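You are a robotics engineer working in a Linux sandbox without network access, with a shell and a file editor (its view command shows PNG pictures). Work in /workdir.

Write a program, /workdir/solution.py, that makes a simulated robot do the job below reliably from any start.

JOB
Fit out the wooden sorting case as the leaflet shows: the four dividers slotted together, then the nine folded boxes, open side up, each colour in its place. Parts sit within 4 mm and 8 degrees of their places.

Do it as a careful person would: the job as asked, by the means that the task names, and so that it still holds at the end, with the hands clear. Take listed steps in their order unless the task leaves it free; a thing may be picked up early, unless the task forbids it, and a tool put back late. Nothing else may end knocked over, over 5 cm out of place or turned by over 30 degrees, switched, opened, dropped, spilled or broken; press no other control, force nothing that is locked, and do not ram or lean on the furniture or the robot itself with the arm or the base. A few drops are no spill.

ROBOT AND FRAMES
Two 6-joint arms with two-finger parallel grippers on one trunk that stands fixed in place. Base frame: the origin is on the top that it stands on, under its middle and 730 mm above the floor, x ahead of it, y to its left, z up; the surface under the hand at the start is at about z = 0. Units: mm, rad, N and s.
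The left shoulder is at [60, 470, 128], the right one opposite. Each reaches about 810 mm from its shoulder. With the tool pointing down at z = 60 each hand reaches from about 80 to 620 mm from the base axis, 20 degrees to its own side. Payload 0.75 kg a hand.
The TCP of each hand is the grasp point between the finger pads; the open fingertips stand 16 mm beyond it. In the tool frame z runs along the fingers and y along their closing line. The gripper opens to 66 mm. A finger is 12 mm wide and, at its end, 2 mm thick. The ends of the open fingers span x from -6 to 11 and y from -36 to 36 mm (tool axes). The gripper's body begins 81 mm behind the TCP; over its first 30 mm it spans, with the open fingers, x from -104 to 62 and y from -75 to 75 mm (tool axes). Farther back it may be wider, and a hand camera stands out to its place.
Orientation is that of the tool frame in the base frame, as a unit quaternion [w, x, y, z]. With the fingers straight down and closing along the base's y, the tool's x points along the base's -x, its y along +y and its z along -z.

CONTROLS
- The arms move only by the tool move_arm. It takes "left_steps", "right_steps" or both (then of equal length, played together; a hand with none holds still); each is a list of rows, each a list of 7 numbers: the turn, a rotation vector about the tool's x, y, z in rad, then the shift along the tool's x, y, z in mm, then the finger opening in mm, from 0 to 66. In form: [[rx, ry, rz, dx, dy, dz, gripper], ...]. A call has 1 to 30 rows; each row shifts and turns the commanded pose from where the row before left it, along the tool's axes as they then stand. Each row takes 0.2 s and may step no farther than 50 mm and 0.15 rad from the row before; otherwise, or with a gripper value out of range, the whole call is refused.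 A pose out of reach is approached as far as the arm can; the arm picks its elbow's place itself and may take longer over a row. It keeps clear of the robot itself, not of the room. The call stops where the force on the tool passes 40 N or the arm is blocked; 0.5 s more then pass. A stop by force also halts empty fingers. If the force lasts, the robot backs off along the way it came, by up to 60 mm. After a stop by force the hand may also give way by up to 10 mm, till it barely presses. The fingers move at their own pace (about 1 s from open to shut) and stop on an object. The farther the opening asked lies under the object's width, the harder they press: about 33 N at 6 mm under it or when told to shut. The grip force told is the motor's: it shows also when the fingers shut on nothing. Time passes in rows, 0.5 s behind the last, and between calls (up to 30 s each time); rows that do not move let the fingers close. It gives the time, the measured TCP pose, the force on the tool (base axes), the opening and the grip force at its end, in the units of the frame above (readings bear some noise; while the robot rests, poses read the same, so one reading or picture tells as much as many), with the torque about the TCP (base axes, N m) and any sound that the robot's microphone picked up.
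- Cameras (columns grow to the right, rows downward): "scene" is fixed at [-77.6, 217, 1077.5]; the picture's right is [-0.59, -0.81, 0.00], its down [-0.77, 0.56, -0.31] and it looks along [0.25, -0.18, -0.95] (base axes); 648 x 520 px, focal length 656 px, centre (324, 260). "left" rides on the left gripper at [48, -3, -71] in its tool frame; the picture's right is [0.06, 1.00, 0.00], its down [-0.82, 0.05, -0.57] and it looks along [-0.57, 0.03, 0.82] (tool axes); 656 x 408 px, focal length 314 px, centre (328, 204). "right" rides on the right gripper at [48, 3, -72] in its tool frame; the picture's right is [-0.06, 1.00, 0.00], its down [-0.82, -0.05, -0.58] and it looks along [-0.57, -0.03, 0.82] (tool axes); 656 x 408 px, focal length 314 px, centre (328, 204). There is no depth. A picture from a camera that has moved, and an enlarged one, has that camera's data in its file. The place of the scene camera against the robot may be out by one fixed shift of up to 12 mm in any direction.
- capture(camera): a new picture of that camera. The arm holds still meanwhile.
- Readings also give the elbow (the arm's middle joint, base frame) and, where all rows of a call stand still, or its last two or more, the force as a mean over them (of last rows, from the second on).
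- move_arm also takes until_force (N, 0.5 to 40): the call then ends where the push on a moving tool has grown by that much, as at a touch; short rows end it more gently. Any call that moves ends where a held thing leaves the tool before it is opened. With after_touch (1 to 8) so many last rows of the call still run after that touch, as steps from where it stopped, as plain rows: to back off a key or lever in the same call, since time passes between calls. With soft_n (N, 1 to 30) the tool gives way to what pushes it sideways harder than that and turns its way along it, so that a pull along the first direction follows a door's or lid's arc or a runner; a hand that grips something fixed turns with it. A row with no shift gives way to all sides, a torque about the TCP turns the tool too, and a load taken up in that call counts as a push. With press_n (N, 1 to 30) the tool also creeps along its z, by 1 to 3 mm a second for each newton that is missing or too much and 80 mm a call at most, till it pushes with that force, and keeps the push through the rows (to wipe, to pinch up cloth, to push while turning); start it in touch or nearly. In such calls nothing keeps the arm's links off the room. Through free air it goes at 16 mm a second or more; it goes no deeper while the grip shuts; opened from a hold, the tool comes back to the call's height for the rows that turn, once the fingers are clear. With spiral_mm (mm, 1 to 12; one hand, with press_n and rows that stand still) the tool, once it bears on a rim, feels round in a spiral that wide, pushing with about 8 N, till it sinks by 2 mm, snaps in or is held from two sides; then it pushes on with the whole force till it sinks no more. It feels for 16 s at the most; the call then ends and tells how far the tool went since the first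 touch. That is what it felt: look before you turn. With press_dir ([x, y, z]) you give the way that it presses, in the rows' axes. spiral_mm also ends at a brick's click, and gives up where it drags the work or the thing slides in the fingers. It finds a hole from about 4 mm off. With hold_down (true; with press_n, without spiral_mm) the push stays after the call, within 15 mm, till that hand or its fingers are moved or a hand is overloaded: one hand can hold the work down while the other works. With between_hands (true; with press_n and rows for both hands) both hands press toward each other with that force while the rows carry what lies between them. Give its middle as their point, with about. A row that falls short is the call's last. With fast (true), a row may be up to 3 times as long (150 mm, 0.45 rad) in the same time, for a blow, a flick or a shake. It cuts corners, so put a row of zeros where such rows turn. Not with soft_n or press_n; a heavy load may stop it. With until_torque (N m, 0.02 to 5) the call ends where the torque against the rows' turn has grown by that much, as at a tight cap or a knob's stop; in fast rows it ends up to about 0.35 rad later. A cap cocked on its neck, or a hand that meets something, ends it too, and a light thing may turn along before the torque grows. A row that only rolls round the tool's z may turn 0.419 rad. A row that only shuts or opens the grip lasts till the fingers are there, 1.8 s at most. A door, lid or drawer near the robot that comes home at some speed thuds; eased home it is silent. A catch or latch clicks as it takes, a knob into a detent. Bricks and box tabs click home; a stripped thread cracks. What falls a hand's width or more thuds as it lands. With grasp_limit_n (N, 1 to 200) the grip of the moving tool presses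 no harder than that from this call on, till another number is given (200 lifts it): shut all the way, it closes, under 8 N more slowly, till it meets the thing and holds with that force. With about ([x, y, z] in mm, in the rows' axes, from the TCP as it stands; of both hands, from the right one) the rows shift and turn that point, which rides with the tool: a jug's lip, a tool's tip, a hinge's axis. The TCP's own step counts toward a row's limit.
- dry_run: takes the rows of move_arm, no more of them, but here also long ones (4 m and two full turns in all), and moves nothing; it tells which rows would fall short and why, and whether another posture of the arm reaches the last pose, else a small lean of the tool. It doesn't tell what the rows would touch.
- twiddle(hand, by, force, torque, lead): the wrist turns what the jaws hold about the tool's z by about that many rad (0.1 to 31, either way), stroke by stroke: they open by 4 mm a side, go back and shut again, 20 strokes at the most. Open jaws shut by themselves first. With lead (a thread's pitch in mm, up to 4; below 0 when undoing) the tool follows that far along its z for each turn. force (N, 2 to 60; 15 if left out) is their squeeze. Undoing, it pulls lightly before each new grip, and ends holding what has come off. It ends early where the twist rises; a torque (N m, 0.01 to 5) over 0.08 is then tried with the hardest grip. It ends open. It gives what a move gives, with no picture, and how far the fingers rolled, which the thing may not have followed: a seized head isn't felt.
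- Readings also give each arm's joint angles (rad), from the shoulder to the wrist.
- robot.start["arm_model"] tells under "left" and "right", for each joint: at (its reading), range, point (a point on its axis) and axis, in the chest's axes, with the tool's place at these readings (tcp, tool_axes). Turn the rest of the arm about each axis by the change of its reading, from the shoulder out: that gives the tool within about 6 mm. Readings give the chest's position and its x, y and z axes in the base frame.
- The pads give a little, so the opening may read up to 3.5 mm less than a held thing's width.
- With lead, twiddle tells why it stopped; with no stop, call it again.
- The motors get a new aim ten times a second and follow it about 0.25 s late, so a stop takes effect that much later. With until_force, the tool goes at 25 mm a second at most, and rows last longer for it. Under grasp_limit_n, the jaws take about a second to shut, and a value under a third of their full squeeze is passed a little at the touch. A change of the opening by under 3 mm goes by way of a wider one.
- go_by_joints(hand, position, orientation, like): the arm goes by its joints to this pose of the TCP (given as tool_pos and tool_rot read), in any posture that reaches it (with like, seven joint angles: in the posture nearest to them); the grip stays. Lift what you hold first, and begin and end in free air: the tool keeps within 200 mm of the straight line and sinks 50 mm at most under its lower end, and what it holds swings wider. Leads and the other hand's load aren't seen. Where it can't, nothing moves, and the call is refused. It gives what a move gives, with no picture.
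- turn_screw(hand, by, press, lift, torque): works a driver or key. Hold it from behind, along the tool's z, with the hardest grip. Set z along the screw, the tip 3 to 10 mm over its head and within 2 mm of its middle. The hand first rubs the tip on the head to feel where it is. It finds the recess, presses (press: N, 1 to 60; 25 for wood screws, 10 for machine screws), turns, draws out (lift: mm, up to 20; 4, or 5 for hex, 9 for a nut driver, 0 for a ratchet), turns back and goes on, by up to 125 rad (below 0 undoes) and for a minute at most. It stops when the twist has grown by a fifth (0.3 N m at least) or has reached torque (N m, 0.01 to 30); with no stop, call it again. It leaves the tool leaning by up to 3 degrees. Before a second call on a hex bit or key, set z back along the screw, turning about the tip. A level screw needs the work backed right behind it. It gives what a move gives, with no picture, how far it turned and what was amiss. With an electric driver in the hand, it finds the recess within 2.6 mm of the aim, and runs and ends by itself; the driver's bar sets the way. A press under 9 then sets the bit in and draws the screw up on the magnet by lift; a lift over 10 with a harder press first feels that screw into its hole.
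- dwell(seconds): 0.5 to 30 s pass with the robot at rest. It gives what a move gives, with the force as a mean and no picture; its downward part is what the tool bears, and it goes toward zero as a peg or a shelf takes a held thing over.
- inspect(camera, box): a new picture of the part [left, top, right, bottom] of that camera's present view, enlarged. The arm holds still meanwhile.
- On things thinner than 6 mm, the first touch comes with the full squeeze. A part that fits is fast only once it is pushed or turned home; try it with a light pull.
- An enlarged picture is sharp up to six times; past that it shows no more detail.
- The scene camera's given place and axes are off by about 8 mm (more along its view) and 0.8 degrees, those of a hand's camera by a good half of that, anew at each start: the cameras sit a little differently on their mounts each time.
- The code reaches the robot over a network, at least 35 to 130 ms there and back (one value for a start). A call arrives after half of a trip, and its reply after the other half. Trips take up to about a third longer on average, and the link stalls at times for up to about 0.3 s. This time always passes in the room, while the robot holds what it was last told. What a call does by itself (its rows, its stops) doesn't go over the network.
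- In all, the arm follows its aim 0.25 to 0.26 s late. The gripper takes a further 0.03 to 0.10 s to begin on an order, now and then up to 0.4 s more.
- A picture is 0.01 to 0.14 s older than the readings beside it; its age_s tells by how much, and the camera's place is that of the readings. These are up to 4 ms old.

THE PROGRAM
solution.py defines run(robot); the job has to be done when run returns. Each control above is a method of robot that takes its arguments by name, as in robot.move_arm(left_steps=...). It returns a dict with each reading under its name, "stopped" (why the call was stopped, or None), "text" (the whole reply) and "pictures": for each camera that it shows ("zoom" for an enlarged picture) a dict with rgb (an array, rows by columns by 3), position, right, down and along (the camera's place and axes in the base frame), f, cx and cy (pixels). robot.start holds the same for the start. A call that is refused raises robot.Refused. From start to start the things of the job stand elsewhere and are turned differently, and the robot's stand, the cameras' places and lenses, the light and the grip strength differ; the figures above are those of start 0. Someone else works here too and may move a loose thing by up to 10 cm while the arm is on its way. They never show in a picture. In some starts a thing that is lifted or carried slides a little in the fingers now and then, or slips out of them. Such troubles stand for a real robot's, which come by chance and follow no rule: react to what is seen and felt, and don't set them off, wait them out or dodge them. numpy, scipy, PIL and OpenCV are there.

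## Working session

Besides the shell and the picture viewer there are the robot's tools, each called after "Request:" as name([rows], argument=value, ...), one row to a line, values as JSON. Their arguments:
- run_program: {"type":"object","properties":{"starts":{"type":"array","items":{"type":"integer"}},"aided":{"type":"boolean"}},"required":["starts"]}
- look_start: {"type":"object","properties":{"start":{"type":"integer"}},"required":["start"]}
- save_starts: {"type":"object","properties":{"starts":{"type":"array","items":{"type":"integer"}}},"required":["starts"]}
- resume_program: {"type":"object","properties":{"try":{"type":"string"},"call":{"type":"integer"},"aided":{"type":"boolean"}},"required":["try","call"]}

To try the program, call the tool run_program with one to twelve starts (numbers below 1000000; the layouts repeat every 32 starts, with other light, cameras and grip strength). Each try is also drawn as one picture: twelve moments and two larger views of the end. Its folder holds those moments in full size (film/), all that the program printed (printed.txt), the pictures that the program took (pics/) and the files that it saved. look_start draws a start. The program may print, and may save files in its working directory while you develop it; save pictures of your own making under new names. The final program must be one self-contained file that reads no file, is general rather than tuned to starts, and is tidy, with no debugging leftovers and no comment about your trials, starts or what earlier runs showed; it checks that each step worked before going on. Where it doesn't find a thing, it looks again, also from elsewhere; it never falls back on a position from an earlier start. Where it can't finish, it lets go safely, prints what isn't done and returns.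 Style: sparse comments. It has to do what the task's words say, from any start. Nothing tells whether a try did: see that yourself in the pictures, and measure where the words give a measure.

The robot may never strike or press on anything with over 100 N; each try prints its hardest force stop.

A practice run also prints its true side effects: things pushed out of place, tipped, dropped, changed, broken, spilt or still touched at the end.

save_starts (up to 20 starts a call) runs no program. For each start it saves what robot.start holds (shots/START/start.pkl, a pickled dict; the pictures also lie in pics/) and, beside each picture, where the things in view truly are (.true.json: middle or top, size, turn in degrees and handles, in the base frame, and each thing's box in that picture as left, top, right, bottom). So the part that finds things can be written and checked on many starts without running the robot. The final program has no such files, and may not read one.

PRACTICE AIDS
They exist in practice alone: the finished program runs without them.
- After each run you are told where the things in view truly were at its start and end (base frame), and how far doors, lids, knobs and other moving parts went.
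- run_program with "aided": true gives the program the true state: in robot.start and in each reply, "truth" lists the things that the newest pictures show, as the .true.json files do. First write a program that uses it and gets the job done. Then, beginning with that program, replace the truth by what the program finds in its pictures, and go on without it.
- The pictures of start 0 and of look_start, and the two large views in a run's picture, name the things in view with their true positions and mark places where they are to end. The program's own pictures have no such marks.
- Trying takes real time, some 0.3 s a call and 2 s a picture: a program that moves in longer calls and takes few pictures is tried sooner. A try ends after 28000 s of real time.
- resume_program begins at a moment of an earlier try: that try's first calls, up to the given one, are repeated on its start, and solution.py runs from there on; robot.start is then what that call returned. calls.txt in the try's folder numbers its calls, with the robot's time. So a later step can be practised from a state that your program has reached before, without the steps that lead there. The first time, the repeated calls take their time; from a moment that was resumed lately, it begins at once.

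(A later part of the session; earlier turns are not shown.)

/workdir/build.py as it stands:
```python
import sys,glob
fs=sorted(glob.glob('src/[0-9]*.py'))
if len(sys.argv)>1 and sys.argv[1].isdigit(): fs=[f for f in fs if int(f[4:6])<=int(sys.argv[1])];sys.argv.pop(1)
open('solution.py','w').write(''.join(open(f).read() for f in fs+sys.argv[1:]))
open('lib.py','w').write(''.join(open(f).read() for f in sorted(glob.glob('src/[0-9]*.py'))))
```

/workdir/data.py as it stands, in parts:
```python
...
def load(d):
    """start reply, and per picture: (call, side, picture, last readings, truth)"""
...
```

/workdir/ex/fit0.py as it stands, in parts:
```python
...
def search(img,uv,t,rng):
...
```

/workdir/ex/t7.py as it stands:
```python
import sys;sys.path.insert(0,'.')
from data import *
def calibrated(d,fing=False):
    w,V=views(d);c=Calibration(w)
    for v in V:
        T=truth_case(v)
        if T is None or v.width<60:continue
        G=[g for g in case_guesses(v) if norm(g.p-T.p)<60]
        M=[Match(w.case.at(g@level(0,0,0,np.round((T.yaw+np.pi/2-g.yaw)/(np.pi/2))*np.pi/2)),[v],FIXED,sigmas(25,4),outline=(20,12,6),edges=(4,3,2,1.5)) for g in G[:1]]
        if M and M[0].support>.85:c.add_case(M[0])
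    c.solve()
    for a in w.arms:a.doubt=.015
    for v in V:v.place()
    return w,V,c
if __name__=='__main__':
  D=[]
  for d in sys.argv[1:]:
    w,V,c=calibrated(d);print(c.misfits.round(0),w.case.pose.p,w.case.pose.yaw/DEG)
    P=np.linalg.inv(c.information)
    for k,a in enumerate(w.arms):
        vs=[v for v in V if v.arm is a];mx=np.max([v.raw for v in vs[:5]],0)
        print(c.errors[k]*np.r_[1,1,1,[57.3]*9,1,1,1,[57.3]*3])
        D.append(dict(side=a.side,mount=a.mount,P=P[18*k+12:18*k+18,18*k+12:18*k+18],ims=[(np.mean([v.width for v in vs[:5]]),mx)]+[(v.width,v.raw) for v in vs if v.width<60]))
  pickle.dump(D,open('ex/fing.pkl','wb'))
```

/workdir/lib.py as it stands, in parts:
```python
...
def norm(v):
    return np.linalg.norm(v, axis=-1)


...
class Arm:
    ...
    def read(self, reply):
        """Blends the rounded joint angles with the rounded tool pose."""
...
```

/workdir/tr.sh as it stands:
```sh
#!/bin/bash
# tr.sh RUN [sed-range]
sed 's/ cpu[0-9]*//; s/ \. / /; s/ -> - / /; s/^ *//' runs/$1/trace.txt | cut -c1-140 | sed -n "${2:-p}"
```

```bash
cd /workdir && for r in 021_start0 021_start4; do echo == $r; ./tr.sh $r | grep -B13 -A16 "does not go" | cut -c1-135; done; ./tr.sh 021_start9 | grep -B14 "did not slide" | cut -c1-140
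```

```text
== 021_start0
518.3 c323 p129 route yellow box -> plan 3.0 right g0.6 open66 (342.9 22.2 27.8 y0.3 t0) 
520.4 c325 p130 track yellow box -> True (248.7 -372.8 13.4 y80.4 t2) s0.81 n233
524.2 c327 p130 settle right (255.9 -375.0 57.1 y170.7 t166) [ 0.5  0.1 -1.1]
525.9 c329 p131 slide right (255.9 -374.5 33.1 y170.7 t166) [ 0.7 -1.3 -0.9]
527.5 c330 p131 shut right yellow box 53.0 w52.1 (3.6 0.0 20.3 y90.0 t168)
529.9 c331 p131 slide right (255.8 -376.5 95.5 y170.8 t166) 10 [ 0.  -0.4 -0.2]
529.9 c331 p131 > drop_in right (61.3 61.3 19.5 y90.0 t0)
536.2 c334 p132 check_hold right -> True (4.9 0.8 18.4 y89.4 t167) in case (61.5 60.1 77.9 y90.6 t2) 1 views s0.63 n318
536.2 c334 p132 case right (281.3 83.6 8.5 y-89.8 t0) s0.95 n251
538.2 c335 p132 settle right (342.6 13.6 77.6 y89.6 t167) 8 [-0.7  0.5 -0.1]
538.2 c336 p133 check_hold right -> True (5.9 1.2 16.7 y89.8 t169) in case (60.2 61.1 54.3 y89.7 t2) 1 views s0.73 n353
538.2 c336 p133 case right (281.3 83.5 8.6 y-89.7 t0) s0.96 n222
540.2 c337 p133 slide right (341.9 13.5 45.7 y90.0 t169) [-0.2  3.   6.8]
540.2 c337 p133 ! drop_in the yellow box does not go into its cell
540.2 c337 p133 > recover yellow box
542.6 c338 p133 slide right (342.0 16.3 117.5 y90.4 t168) 10 [-0.5 -0.1 -3.2]
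542.6 c338 p133 > drop_in right (61.3 61.3 19.5 y90.0 t0)
543.4 c340 p134 check_hold right -> True (0.9 0.4 20.1 y90.3 t151) in case (65.6 61.5 72.3 y89.6 t18) 1 views s0.37 n274
543.4 c340 p134 case right (281.1 83.4 8.2 y-89.8 t0) s0.95 n246
548.4 c342 p134 settle right (342.5 11.5 77.4 y90.4 t151) 8 [-0.1  0.   1.1]
548.4 c343 p135 check_hold right -> True (0.8 -0.0 20.0 y89.8 t151) in case (61.4 60.7 53.7 y90.4 t1) 1 views s0.81 n279
548.4 c343 p135 case right (281.1 83.2 8.3 y-89.6 t0) s0.94 n191
550.4 c344 p135 slide right (343.4 11.9 47.0 y90.0 t151) [-0.1  0.5  0.4]
554.6 c346 p135 slide right (344.2 12.5 112.4 y90.0 t151) 10 [-0.8 -0.2 -0.3]
556.0 c348 p136 case right (281.1 83.5 8.6 y-89.8 t0) s0.94 n406
556.0 c348 p136 perch yellow box (342.8 22.4 27.6 y0.2 t0) -> True ('s0.87 n52', array([[0.5, 0.1, 0.4],       [0.5, 0.2, 0.4]]))
556.0 c348 p136 is_home yellow box -> True (61.2 61.8 19.5 y90.0 t0)
556.0 c348 p136 > fit green box
556.0 c348 p136 > pick green box .
556.0 c348 p136 route green box -> plan 4.8 right g0.0 open66 (220.0 -80.0 22.5 y90.0 t0) 
== 021_start4
482.9 c277 p110 slide right (371.2 -247.0 43.9 y89.4 t166) [ 0.1 -0.1  0.4]
484.7 c278 p110 shut right yellow box 53.0 w52.2 (2.6 -0.0 21.3 y90.0 t168)
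487.1 c279 p110 slide right (367.5 -247.5 106.8 y89.3 t166) 10 [ 0.8 -1.4 -0.2]
487.1 c279 p110 > drop_in right (61.3 61.3 19.5 y90.0 t0)
493.1 c282 p111 check_hold right -> True (2.0 -0.4 21.4 y90.4 t166) in case (61.9 60.6 75.2 y89.8 t2) 1 views s0.61 n337
493.1 c282 p111 case right (306.4 94.4 8.6 y-89.9 t0) s0.95 n179
495.1 c283 p111 settle right (368.2 26.2 81.3 y90.5 t166) 8 [0.4 0.2 1.8]
495.1 c284 p112 check_hold right -> True (4.0 -0.5 23.9 y90.5 t172) in case (58.6 61.5 52.4 y90.4 t7) 1 views s0.39 n296
495.1 c284 p112 case right (306.3 94.6 8.5 y-89.9 t0) s0.95 n146
497.8 c285 p112 settle right (367.3 26.3 84.2 y90.7 t172) 8 [-0.5  0.4  1. ]
497.8 c286 p113 check_hold right -> True (4.6 0.5 17.9 y90.5 t173) in case (61.1 61.6 59.5 y89.9 t1) 1 views s0.38 n302
497.8 c286 p113 case right (306.4 94.4 8.7 y-89.9 t0) s0.96 n171
500.5 c287 p113 slide right (366.9 26.3 47.9 y90.6 t172) [0.1 2.8 7.1]
500.5 c287 p113 ! drop_in the yellow box does not go into its cell
500.5 c287 p113 > recover yellow box
502.9 c288 p113 slide right (364.9 28.8 119.9 y90.5 t172) 10 [ 1.  -1.   2.3]
502.9 c288 p113 > drop_in right (61.3 61.3 19.5 y90.0 t0)
503.8 c290 p114 check_hold right -> True (0.3 -0.4 20.4 y90.7 t154) in case (65.6 60.8 71.8 y89.5 t19) 1 views s0.39 n299
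503.8 c290 p114 case right (306.4 94.4 8.5 y-89.9 t0) s0.95 n194
506.8 c291 p114 settle right (368.5 23.8 79.0 y90.8 t154) 8 [-0.6  0.1  0.2]
506.8 c292 p115 check_hold right -> True (-0.4 -0.3 21.7 y91.5 t154) in case (61.3 60.9 51.3 y90.4 t2) 1 views s0.73 n302
506.8 c292 p115 case right (306.6 94.5 8.8 y-90.2 t1) s0.84 n157
508.9 c293 p115 slide right (367.0 23.8 51.1 y91.7 t154) [ 1.7 -0.3  2.5]
512.5 c295 p115 slide right (365.3 23.5 118.3 y92.0 t154) 10 [ 1.2 -0.9 -0.3]
513.5 c297 p116 case right (306.3 94.6 8.7 y-89.8 t0) s0.94 n346
513.5 c297 p116 perch yellow box (367.9 33.5 28.0 y0.2 t0) -> True ('s0.83 n52', array([[ 1.2, -0.8,  0.4],       [ 1.2, -0.8,  0.5]]))
513.5 c297 p116 is_home yellow box -> True (62.1 62.5 19.5 y90.0 t0)
513.5 c297 p116 > fit green box
513.5 c297 p116 > pick green box .
513.5 c297 p116 route green box -> plan 3.5 right g0.0 open66 (100.0 -40.0 13.5 y0.0 t0) 
271.4 c153 p56 check_hold right -> True (4.5 0.2 10.9 y0.2 t180) in case (-1.3 -30.3 33.1 y-0.1 t0) 3 views s0.76 n329
279.1 c157 p56 settle right (330.6 -31.8 52.6 y-7.2 t180) 20 [-0.  -0.1  1.1]
279.1 c158 p57 case left (338.2 -3.0 9.3 y-7.4 t0) s0.95 n326
279.1 c159 p58 case scene (338.6 -2.8 8.9 y-7.2 t0) s0.92 n554
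279.1 c159 p58 check_hold right -> True (4.4 0.2 10.9 y0.2 t180) in case (-0.1 -30.7 34.1 y-0.1 t0) 3 views s0.76 n329
281.3 c161 p59 case left (338.3 -2.9 9.3 y-7.4 t0) s0.95 n324
281.3 c162 p60 case scene (338.6 -2.8 8.9 y-7.2 t0) s0.91 n553
281.3 c162 p60 perch dark divider (335.0 -32.6 22.7 y-7.3 t0) -> True ('s0.75 n103', array([[-0.5,  1.4, 16.7],       [-1.1,  0.8,  0.8]]))
283.4 c164 p61 case left (338.2 -2.9 9.3 y-7.4 t0) s0.96 n328
283.4 c165 p62 case scene (338.6 -2.8 8.9 y-7.2 t0) s0.92 n554
283.4 c165 p62 perch dark divider (335.0 -32.6 22.7 y-7.3 t0) -> True ('s0.75 n103', array([[-0.4,  1.4, 16.7],       [-1.1,  0.7,  0.7]]))
285.4 c166 p62 slide right (330.7 -31.8 43.4 y-7.1 t180) 4 [0.6 0.6 0.1]
287.1 c167 p62 shut right dark divider 4.0 w3.4 (3.8 -0.0 12.0 y-0.0 t175)
289.4 c168 p62 slide right (330.7 -31.0 107.6 y-7.5 t180) 10 [-0.4 -1.7 -2.8]
289.4 c168 p62 ! slot_in the dark divider did not slide in
```

```bash
cd /workdir && python - <<'E'
import glob,re,numpy as np,collections
rows=[]
for r in sorted(glob.glob('runs/0[12]*_*/trace.txt')):
    if r[5:8] not in('018','019','020','021'): continue
    L=open(r).read().split('\n');cur=None
    for i,l in enumerate(L):
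        if '> fit' in l: name=l.split('> fit ')[1]
        if '> drop_in' in l: cur=l.split()[6]
        elif cur and ' slide ' in l:
            m=re.search(r'\(([^)]*)\).*\[(.*)\]',l);p=[float(x.lstrip('yt')) for x in m.group(1).split()];e=np.array([float(x) for x in m.group(2).split()])
            sh=np.array([60,470 if cur=='left' else -470]);d=np.array(p[:2])-sh;R=np.linalg.norm(d);u=d/R
            rows.append((r[5:-10],name,cur,R,p[4],e[:2]@u,u[0]*e[1]-u[1]*e[0],e[2]));cur=None
        elif '! drop_in' in l: cur=None
A=np.array([x[3:] for x in rows]);print(len(A))
for side in('left','right'):
  for lo,hi in((0,380),(380,450),(450,510),(510,550),(550,590),(590,700)):
    k=(A[:,0]>lo)&(A[:,0]<=hi)&np.array([x[2]==side for x in rows])&(A[:,4]<4)
    if k.sum():print(side,lo,hi,k.sum(),'mean rad,tan,z',A[k,2:].mean(0).round(2),'sd',A[k,2:].std(0).round(2))
for x in rows:
    if x[7]>3 or np.hypot(x[5],x[6])>2.2:print(x[:3],np.round(x[3:],1))
E
```

```text
365
left 0 380 28 mean rad,tan,z [ 0.13 -0.49  0.09] sd [0.54 0.59 0.58]
left 380 450 57 mean rad,tan,z [-0.13 -0.43  0.16] sd [0.53 0.6  0.7 ]
left 450 510 43 mean rad,tan,z [ 0.01 -0.29  0.28] sd [0.45 0.84 0.74]
left 510 550 14 mean rad,tan,z [-0.03 -0.5   0.4 ] sd [0.76 0.64 1.24]
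left 550 590 5 mean rad,tan,z [0.15 0.19 0.26] sd [0.39 0.57 0.41]
right 380 450 12 mean rad,tan,z [-0.09 -0.46  0.23] sd [0.59 0.78 0.74]
right 450 510 44 mean rad,tan,z [-0.   -0.47  0.49] sd [0.59 0.87 0.63]
right 510 550 57 mean rad,tan,z [ 0.04 -0.24  0.39] sd [0.62 0.72 0.92]
right 550 590 63 mean rad,tan,z [-0.03 -0.84  0.9 ] sd [0.67 0.99 1.08]
right 590 700 35 mean rad,tan,z [ 0.05 -0.9   0.88] sd [0.55 0.87 1.3 ]
('018_start10', 'red box', 'left') [409.1 171.    1.    0.6   3.1]
('018_start10', 'white box', 'right') [ 5.976e+02  1.570e+02  1.000e-01 -2.400e+00 -2.100e+00]
('019_start13', 'yellow box', 'right') [588.6 167.    1.1   2.3   4.5]
('019_start20', 'yellow box', 'right') [581.3 166.    0.6  -2.4   2.2]
('019_start21', 'blue box', 'right') [587.5 170.    1.6  -1.8   4. ]
('019_start22', 'orange box', 'right') [ 5.619e+02  1.660e+02 -1.200e+00 -2.000e+00 -4.000e-01]
('020_start28', 'red box', 'left') [4.429e+02 1.710e+02 2.000e+00 1.000e-01 4.900e+00]
('020_start28', 'orange box', 'left') [494.4 179.    1.1  -2.1   1. ]
('020_start32', 'teal box', 'right') [5.966e+02 1.680e+02 4.000e-01 1.000e-01 4.000e+00]
('020_start33', 'green box', 'right') [612.5 158.   -0.7  -2.1  -2.2]
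('020_start35', 'teal box', 'right') [478.4 180.   -0.   -2.3   0.9]
('020_start36', 'pink box', 'right') [596.1 167.    1.6  -2.2   7.1]
('020_start37', 'orange box', 'right') [560.8 167.   -0.6  -2.1   1.4]
('020_start37', 'green box', 'right') [ 4.889e+02  1.790e+02  6.000e-01 -2.900e+00  4.000e-01]
('020_start37', 'teal box', 'right') [508.4 178.    0.6  -2.1   0.6]
('020_start48', 'yellow box', 'right') [585.7 167.    0.9  -1.7   3.9]
('020_start48', 'white box', 'right') [ 5.35e+02  1.78e+02  5.00e-01 -2.60e+00 -1.00e-01]
('021_start0', 'yellow box', 'right') [559.7 169.    2.5   1.7   6.8]
('021_start1', 'orange box', 'right') [ 5.80e+02  1.69e+02  3.00e-01 -2.90e+00  1.00e-01]
('021_start1', 'green box', 'right') [610.8 156.    0.8  -2.1   1.6]
('021_start1', 'purple box', 'right') [ 5.936e+02  1.670e+02  2.000e-01 -2.200e+00  2.500e+00]
('021_start16', 'yellow box', 'right') [585.6 168.   -0.7  -0.9   3.6]
('021_start4', 'yellow box', 'right') [583.5 172.    2.4   1.4   7.1]
('021_start4', 'pink box', 'right') [ 5.935e+02  1.670e+02  2.000e-01 -1.800e+00  3.300e+00]
('021_start6', 'teal box', 'right') [ 5.699e+02  1.660e+02 -9.000e-01 -2.200e+00 -5.000e-01]
('021_start7', 'red box', 'left') [544.8 179.    1.5  -0.6   3.4]
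('021_start7', 'green box', 'right') [588.3 168.    0.6  -0.7   3.1]
```

```bash
cd /workdir && python - <<'E'
import glob,pickle
for f in sorted(glob.glob('runs/*/log.pkl')):
    try: L=pickle.load(open(f,'rb'))
    except Exception as e: continue
    n=sum(1 for x in L if isinstance(x[2],dict) and 'truth' in x[2])
    if n: print(f,n,len(L))
E
cat data.py; cat /tmp/t7.py
```

```text
from lib import *
import pickle,glob,json
from PIL import Image
from plot import show,plot
np.set_printoptions(precision=2,suppress=True,linewidth=200)
class Stub:
    Refused=Exception
    def __init__(s,start):
        s.start=start;start['pictures']['scene'].setdefault('rgb',np.zeros((520,648,3)))
def mkview(w,p):
    rgb(p['pic'])
    owner=w.scene if p['side']=='scene' else w.arms[p['side']=='right']
    v=(View if owner is w.scene else HandView)(owner,p['pic'],[l for a in w.arms if a is not owner for l in a.limbs()+a.fingers()])
    v.raw=p['pic'].pop('rgb');return v
def load(d):
    """start reply, and per picture: (call, side, picture, last readings, truth)"""
    log=pickle.load(open(d+'/log.pkl','rb'));last=log[0][2];out=[]
    fs=sorted(glob.glob(d+'/pics/*.png'),key=lambda f:int(f.split('/')[-1].split('_')[0]));fs=[f for f in fs if '/000_' not in f]
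    for i,(n,kw,r) in enumerate(log):
        if isinstance(r,str):continue
        if 'left_width' in r:last=r
        if n in('capture','inspect'):
            k=kw['camera'] if n=='capture' else 'zoom'
            p=dict(r['pictures'][k]);p['file']=fs[len(out)]
            out.append(dict(call=i,side=kw['camera'],pic=p,last=last,truth=r.get('truth')))
    return log[0][2],out
def rgb(p):
    p['rgb']=np.array(Image.open(p['file']).convert('RGB'));return p['rgb']
def views(d,sel=None):
    st,P=load(d);w=World(Stub(st));V=[]
    for i,p in enumerate(P):
        if sel is not None and not sel(i,p):continue
        for a in w.arms:a.read(p['last'])
        v=mkview(w,p);v.truth=p['truth'];v.index=i;v.call=p['call'];V.append(v)
    return w,V
def draw(v,things,im=None,blockers=(),scale=1,col=(0,255,0)):
    im=cv2.resize(v.raw,None,fx=scale,fy=scale,interpolation=cv2.INTER_CUBIC) if im is None else im
    for t in things:
        P=t.pose@sample_edges(t.shape.edges,2.)[0];P=P[v.sees(P,[t,*blockers])]
        for u in v.project(P)[0]*scale:im[int(u[1]),int(u[0])]=col
    return im
def truth_case(v):
    for t in v.truth:
        if t['name']=='wooden sorting case':return level(*t['centre'][:2],9,t['yaw']*DEG+np.pi/2*CASE_K)
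CASE_K=0
def vs_truth(t,truth):
    c=[x for x in truth if x['name'].split()[0]==t.name.split()[0] and ('divider' in x['name'])==(t.kind=='divider')]
    if not c or not t.pose:return '%s: --'%t.name
    x=min(c,key=lambda x:norm(t.pose.p-x['centre']));tilt=np.arccos(t.pose.R[2,2])/DEG
    return '%s %s yaw%.0f tilt%.0f/%d'%(t.name[:8],(t.pose.p-x['centre']).round().astype(int),wrap(t.pose.yaw/DEG-x['yaw'],90),tilt,x['tilt'])
def restore(d,key,job=None):
    """a Job with the world as it was just before picture `key` (or at 'end' / 't<call>')"""
    S=pickle.load(open(d+'/states.pkl','rb'))[key];log=pickle.load(open(d+'/log.pkl','rb'))
    j=Job(Stub(log[0][2]));w=j.world;T=[w.case,w.mat,w.leaflet]+w.parts;P=lambda p:p and Pose(*p)
    for t,p in zip(T,S['poses']):t.pose=P(p)
    for k,v in S['seats'].items():w.seat(T[k],P(v))
    if 'scene' in S:w.scene.pose,w.scene.gains=P(S['scene'][0]),S['scene'][1];w.walls=[block(b,P(p)) for b,p in S['walls']]
    w.bumps=[block(((-10,-10,0),(10,10,6)),Pose(p)) for p in S['bumps']]
    for a,s in zip(w.arms,S['arms']):
        a.base,a.mount,a.hold=P(s['base']),P(s['mount']),P(s['hold']);a.held=s['held'] and T[s['held']]
        for k in('offsets','doubt','gains','q','width','busy','span'):setattr(a,k,s[k])
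    return j
def at_pic(d,i,P=None):
    j=restore(d,i);return j,mkview(j.world,(P or load(d)[1])[i])
import sys,re; sys.path.insert(0,'.')
from data import *
import lib
ims=[]
for d,i in (('020_start28',93),('018_start10',92),('019_start13',103),('020_start36',143)):
    j,v=at_pic('runs/'+d,i);w=j.world;arm=v.owner;M=[]
    B=lib.believable
    def spy(m,*a):M.append(m);return B(m,*a)
    lib.believable=spy;h0=arm.hold;j.hands.check_hold(arm,[v]);lib.believable=B
    print(d,'prior',h0.p,round(h0.yaw/DEG,1),round(np.arccos(h0.R[2,2])/DEG,1))
    for m in sorted(set(M),key=lambda m:-m.merit)[:5]:
        h=arm.pose.inv()@m.pose;print('   ',h.p,round(h.yaw/DEG,1),round(np.arccos(h.R[2,2])/DEG,1),'s%.2f n%d merit %.0f strain %.1f'%(m.support,m.count,m.merit,m.strain),m.doubt*[1,1,1,57,57,57])
    v.raw=np.clip(v.raw*1.5,0,255).astype(np.uint8)
    ims.append(draw(v,[arm.held],scale=2)[40:620,380:1020])
Image.fromarray(np.vstack([np.hstack(ims[:2]),np.hstack(ims[2:])])).save('o.png')Traceback (most recent call last):
  File "<stdin>", line 5, in <module>
  File "<stdin>", line 5, in <genexpr>
KeyError: 2
```

```bash
cd /workdir && python build.py dbg/log.py && python -c "import solution"
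```

```text
(no output)
```

Request:
run_program(starts=[0,4,28,36,13,10], aided=true)

```text
start 0: the program ran to its end; ended at 704 s after 428 calls; force stops 0; side effects: none; picture: runs/023_start0/film.png
truly, at the start (base frame, mm): wooden sorting case middle [279.0, 82.0, 20.0], turned -90.0 degrees; dark divider middle [87.0, 161.0, 8.0], turned -96.0 degrees; dark divider middle [411.0, 220.0, 17.0], turned 92.0 degrees; white divider middle [239.0, 315.0, 17.0], turned -90.0 degrees; white divider middle [299.0, 343.0, 17.0], turned 63.0 degrees; red card cell middle [107.0, -33.0, 23.0], turned -49.0 degrees; orange card cell middle [205.0, -119.0, 23.0], turned -95.0 degrees; yellow card cell middle [245.0, -374.0, 14.0], turned -10.0 degrees; green card cell middle [220.0, -243.0, 23.0], turned -109.0 degrees; teal card cell middle [98.0, -226.0, 21.0], turned 136.0 degrees; blue card cell middle [49.0, -317.0, 14.0], turned -82.0 degrees; purple card cell middle [319.0, -154.0, 23.0], turned -80.0 degrees; pink card cell middle [113.0, -113.0, 23.0], turned -93.0 degrees; white card cell middle [367.0, -363.0, 14.0], turned 142.0 degrees; sorting case leaflet middle [538.0, 70.0, 142.0], turned -90.0 degrees; sorting case board middle [372.0, 70.0, 8.0], turned -90.0 degrees
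truly, at the end (base frame, mm): wooden sorting case middle [279.0, 82.0, 20.0], turned -90.0 degrees; dark divider middle [249.0, 82.0, 23.0], turned -90.0 degrees; dark divider middle [310.0, 82.0, 23.0], turned 90.0 degrees; white divider middle [280.0, 113.0, 23.0], turned 0.0 degrees; white divider middle [279.0, 51.0, 23.0], turned 0.0 degrees; red card cell middle [341.0, 144.0, 29.0], turned -90.0 degrees; orange card cell middle [341.0, 82.0, 29.0], turned -91.0 degrees; yellow card cell middle [340.0, 19.0, 29.0], turned -90.0 degrees; green card cell middle [278.0, 144.0, 29.0], turned -90.0 degrees; teal card cell middle [280.0, 82.0, 29.0], turned 0.0 degrees; blue card cell middle [280.0, 19.0, 29.0], turned 0.0 degrees; purple card cell middle [217.0, 145.0, 29.0], turned -91.0 degrees; pink card cell middle [218.0, 81.0, 29.0], turned -90.0 degrees; white card cell middle [218.0, 21.0, 29.0], turned 180.0 degrees
All parts are in place.
time 703.7 cpu 66

start 4: the program ran to its end; ended at 750 s after 420 calls; force stops 0; side effects: none; picture: runs/023_start4/film.png
truly, at the start (base frame, mm): wooden sorting case middle [308.0, 96.0, 20.0], turned -90.0 degrees; dark divider middle [170.0, 242.0, 17.0], turned 79.0 degrees; dark divider middle [391.0, 427.0, 17.0], turned 140.0 degrees; white divider middle [231.0, 353.0, 17.0], turned -83.0 degrees; white divider middle [441.0, 109.0, 17.0], turned -88.0 degrees; red card cell middle [113.0, -110.0, 19.0], turned 26.0 degrees; orange card cell middle [379.0, -162.0, 23.0], turned -64.0 degrees; yellow card cell middle [374.0, -239.0, 23.0], turned -1.0 degrees; green card cell middle [227.0, -242.0, 23.0], turned 174.0 degrees; teal card cell middle [475.0, -182.0, 23.0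], turned 85.0 degrees; blue card cell middle [153.0, 45.0, 23.0], turned 13.0 degrees; purple card cell middle [425.0, -77.0, 23.0], turned 104.0 degrees; pink card cell middle [306.0, -382.0, 14.0], turned -100.0 degrees; white card cell middle [119.0, -257.0, 20.0], turned 102.0 degrees; sorting case board middle [401.0, 85.0, 8.0], turned -90.0 degrees; sorting case leaflet middle [567.0, 85.0, 142.0], turned -90.0 degrees
truly, at the end (base frame, mm): wooden sorting case middle [308.0, 92.0, 20.0], turned -89.0 degrees; dark divider middle [338.0, 93.0, 23.0], turned 91.0 degrees; dark divider middle [277.0, 91.0, 23.0], turned 91.0 degrees; white divider middle [307.0, 123.0, 23.0], turned 1.0 degrees; white divider middle [308.0, 61.0, 23.0], turned 1.0 degrees; red card cell middle [368.0, 155.0, 29.0], turned 2.0 degrees; orange card cell middle [370.0, 94.0, 29.0], turned -89.0 degrees; yellow card cell middle [372.0, 33.0, 29.0], turned 2.0 degrees; green card cell middle [305.0, 154.0, 29.0], turned -179.0 degrees; teal card cell middle [308.0, 94.0, 29.0], turned 1.0 degrees; blue card cell middle [309.0, 31.0, 29.0], turned 2.0 degrees; purple card cell middle [244.0, 153.0, 29.0], turned -88.0 degrees; pink card cell middle [247.0, 92.0, 29.0], turned -89.0 degrees; white card cell middle [248.0, 29.0, 29.0], turned 92.0 degrees
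All parts are in place.
time 749.9 cpu 83

start 28: the program ran to its end; ended at 722 s after 422 calls; force stops 0; side effects: none; picture: runs/023_start28/film.png
truly, at the start (base frame, mm): wooden sorting case middle [315.0, 96.0, 20.0], turned -92.0 degrees; dark divider middle [224.0, 333.0, 17.0], turned -92.0 degrees; dark divider middle [308.0, 421.0, 17.0], turned 89.0 degrees; white divider middle [284.0, 331.0, 17.0], turned -92.0 degrees; white divider middle [404.0, 326.0, 17.0], turned -92.0 degrees; red card cell middle [261.0, -78.0, 23.0], turned 139.0 degrees; orange card cell middle [45.0, -251.0, 14.0], turned -43.0 degrees; yellow card cell middle [158.0, -66.0, 23.0], turned 2.0 degrees; green card cell middle [206.0, -332.0, 14.0], turned 120.0 degrees; teal card cell middle [174.0, -180.0, 23.0], turned 20.0 degrees; blue card cell middle [460.0, -269.0, 23.0], turned -43.0 degrees; purple card cell middle [173.0, 149.0, 23.0], turned 87.0 degrees; pink card cell middle [169.0, 13.0, 23.0], turned 177.0 degrees; white card cell middle [305.0, -298.0, 19.0], turned 39.0 degrees; sorting case board middle [407.0, 81.0, 8.0], turned -92.0 degrees; sorting case leaflet middle [573.0, 74.0, 142.0], turned -92.0 degrees
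truly, at the end (base frame, mm): wooden sorting case middle [315.0, 96.0, 20.0], turned -92.0 degrees; dark divider middle [284.0, 97.0, 23.0], turned -92.0 degrees; dark divider middle [346.0, 95.0, 23.0], turned 88.0 degrees; white divider middle [314.0, 65.0, 23.0], turned 178.0 degrees; white divider middle [316.0, 127.0, 23.0], turned -2.0 degrees; red card cell middle [379.0, 155.0, 29.0], turned 177.0 degrees; orange card cell middle [375.0, 92.0, 29.0], turned -92.0 degrees; yellow card cell middle [375.0, 32.0, 29.0], turned -92.0 degrees; green card cell middle [317.0, 158.0, 29.0], turned 88.0 degrees; teal card cell middle [314.0, 96.0, 29.0], turned -2.0 degrees; blue card cell middle [315.0, 34.0, 29.0], turned -2.0 degrees; purple card cell middle [256.0, 159.0, 29.0], turned 88.0 degrees; pink card cell middle [254.0, 99.0, 29.0], turned 88.0 degrees; white card cell middle [252.0, 37.0, 29.0], turned 88.0 degrees
Trying again: the red box is not seen to sit in its cell.
All parts are in place.
time 721.4 cpu 70

start 36: the program ran to its end; ended at 820 s after 485 calls; force stops 0; side effects: none; picture: runs/023_start36/film.png
truly, at the start (base frame, mm): wooden sorting case middle [308.0, 96.0, 20.0], turned -90.0 degrees; dark divider middle [170.0, 242.0, 17.0], turned 79.0 degrees; dark divider middle [391.0, 427.0, 17.0], turned 140.0 degrees; white divider middle [231.0, 353.0, 17.0], turned -83.0 degrees; white divider middle [441.0, 109.0, 17.0], turned -88.0 degrees; red card cell middle [113.0, -110.0, 19.0], turned 26.0 degrees; orange card cell middle [379.0, -162.0, 23.0], turned -64.0 degrees; yellow card cell middle [374.0, -239.0, 23.0], turned -1.0 degrees; green card cell middle [227.0, -242.0, 23.0],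 turned 174.0 degrees; teal card cell middle [475.0, -182.0, 23.0], turned 85.0 degrees; blue card cell middle [153.0, 45.0, 23.0], turned 13.0 degrees; purple card cell middle [425.0, -77.0, 23.0], turned 104.0 degrees; pink card cell middle [306.0, -382.0, 14.0], turned -100.0 degrees; white card cell middle [119.0, -257.0, 20.0], turned 102.0 degrees; sorting case board middle [401.0, 85.0, 8.0], turned -90.0 degrees; sorting case leaflet middle [567.0, 85.0, 142.0], turned -90.0 degrees
truly, at the end (base frame, mm): wooden sorting case middle [309.0, 96.0, 20.0], turned -90.0 degrees; dark divider middle [278.0, 97.0, 23.0], turned 90.0 degrees; dark divider middle [339.0, 97.0, 23.0], turned 90.0 degrees; white divider middle [309.0, 66.0, 23.0], turned 0.0 degrees; white divider middle [309.0, 127.0, 23.0], turned 0.0 degrees; red card cell middle [371.0, 159.0, 29.0], turned 0.0 degrees; orange card cell middle [370.0, 97.0, 29.0], turned -90.0 degrees; yellow card cell middle [372.0, 37.0, 29.0], turned 0.0 degrees; green card cell middle [308.0, 158.0, 29.0], turned 180.0 degrees; teal card cell middle [310.0, 98.0, 29.0], turned 0.0 degrees; blue card cell middle [307.0, 35.0, 29.0], turned 0.0 degrees; purple card cell middle [246.0, 158.0, 29.0], turned -179.0 degrees; pink card cell middle [245.0, 97.0, 29.0], turned -90.0 degrees; white card cell middle [250.0, 35.0, 29.0], turned 90.0 degrees
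Trying again: the pink box does not go into its cell.
All parts are in place.
time 819.6 cpu 87

start 13: the program ran to its end; ended at 774 s after 462 calls; force stops 0; side effects: none; picture: runs/023_start13/film.png
truly, at the start (base frame, mm): wooden sorting case middle [331.0, 85.0, 20.0], turned -90.0 degrees; dark divider middle [412.0, 376.0, 17.0], turned 90.0 degrees; dark divider middle [328.0, 364.0, 17.0], turned 87.0 degrees; white divider middle [291.0, 318.0, 17.0], turned -90.0 degrees; white divider middle [192.0, 283.0, 17.0], turned -99.0 degrees; red card cell middle [169.0, -348.0, 14.0], turned 116.0 degrees; orange card cell middle [398.0, -174.0, 23.0], turned -13.0 degrees; yellow card cell middle [129.0, -152.0, 19.0], turned 28.0 degrees; green card cell middle [167.0, -238.0, 23.0], turned -98.0 degrees; teal card cell middle [248.0, -145.0, 23.0], turned -51.0 degrees; blue card cell middle [164.0, 97.0, 23.0], turned -14.0 degrees; purple card cell middle [311.0, -375.0, 14.0], turned -7.0 degrees; pink card cell middle [498.0, -270.0, 23.0], turned -47.0 degrees; white card cell middle [323.0, -245.0, 23.0], turned -88.0 degrees; sorting case board middle [423.0, 73.0, 8.0], turned -90.0 degrees; sorting case leaflet middle [589.0, 72.0, 142.0], turned -90.0 degrees
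truly, at the end (base frame, mm): wooden sorting case middle [331.0, 85.0, 20.0], turned -90.0 degrees; dark divider middle [361.0, 85.0, 23.0], turned 90.0 degrees; dark divider middle [300.0, 85.0, 23.0], turned 90.0 degrees; white divider middle [331.0, 116.0, 23.0], turned 180.0 degrees; white divider middle [331.0, 54.0, 23.0], turned 180.0 degrees; red card cell middle [393.0, 146.0, 29.0], turned 90.0 degrees; orange card cell middle [391.0, 85.0, 29.0], turned -90.0 degrees; yellow card cell middle [393.0, 23.0, 29.0], turned 0.0 degrees; green card cell middle [330.0, 147.0, 29.0], turned -90.0 degrees; teal card cell middle [330.0, 84.0, 29.0], turned -90.0 degrees; blue card cell middle [331.0, 23.0, 29.0], turned 0.0 degrees; purple card cell middle [268.0, 147.0, 29.0], turned 0.0 degrees; pink card cell middle [271.0, 86.0, 29.0], turned -90.0 degrees; white card cell middle [271.0, 22.0, 29.0], turned -90.0 degrees
Trying again: the yellow box does not go into its cell.
All parts are in place.
time 774.4 cpu 77

start 10: the program ran to its end; ended at 858 s after 485 calls; force stops 0; side effects: none; picture: runs/023_start10/film.png
truly, at the start (base frame, mm): wooden sorting case middle [367.0, 76.0, 20.0], turned 0.0 degrees; dark divider middle [197.0, 270.0, 17.0], turned -67.0 degrees; dark divider middle [324.0, 302.0, 17.0], turned -83.0 degrees; white divider middle [291.0, 313.0, 17.0], turned -90.0 degrees; white divider middle [451.0, 380.0, 17.0], turned 133.0 degrees; red card cell middle [251.0, -93.0, 23.0], turned 148.0 degrees; orange card cell middle [478.0, -184.0, 23.0], turned -91.0 degrees; yellow card cell middle [406.0, -103.0, 23.0], turned -167.0 degrees; green card cell middle [182.0, 44.0, 23.0], turned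 23.0 degrees; teal card cell middle [149.0, -117.0, 21.0], turned -170.0 degrees; blue card cell middle [139.0, -197.0, 20.0], turned 111.0 degrees; purple card cell middle [305.0, -263.0, 23.0], turned -51.0 degrees; pink card cell middle [393.0, -266.0, 23.0], turned -62.0 degrees; white card cell middle [156.0, -340.0, 14.0], turned 41.0 degrees; sorting case board middle [424.0, 68.0, 8.0], turned -90.0 degrees; sorting case leaflet middle [590.0, 68.0, 142.0], turned -90.0 degrees
truly, at the end (base frame, mm): wooden sorting case middle [366.0, 76.0, 20.0], turned 0.0 degrees; dark divider middle [366.0, 46.0, 23.0], turned 0.0 degrees; dark divider middle [366.0, 107.0, 23.0], turned 0.0 degrees; white divider middle [397.0, 76.0, 23.0], turned -90.0 degrees; white divider middle [336.0, 76.0, 23.0], turned 90.0 degrees; red card cell middle [305.0, 136.0, 29.0], turned 180.0 degrees; orange card cell middle [366.0, 137.0, 29.0], turned 90.0 degrees; yellow card cell middle [427.0, 138.0, 29.0], turned 180.0 degrees; green card cell middle [303.0, 76.0, 29.0], turned 0.0 degrees; teal card cell middle [364.0, 75.0, 29.0], turned -180.0 degrees; blue card cell middle [427.0, 78.0, 29.0], turned -180.0 degrees; purple card cell middle [305.0, 14.0, 29.0], turned -90.0 degrees; pink card cell middle [367.0, 14.0, 29.0], turned -90.0 degrees; white card cell middle [427.0, 15.0, 29.0], turned -180.0 degrees
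Trying again: the red box is not seen to sit in its cell.
All parts are in place.
time 858.3 cpu 75
```

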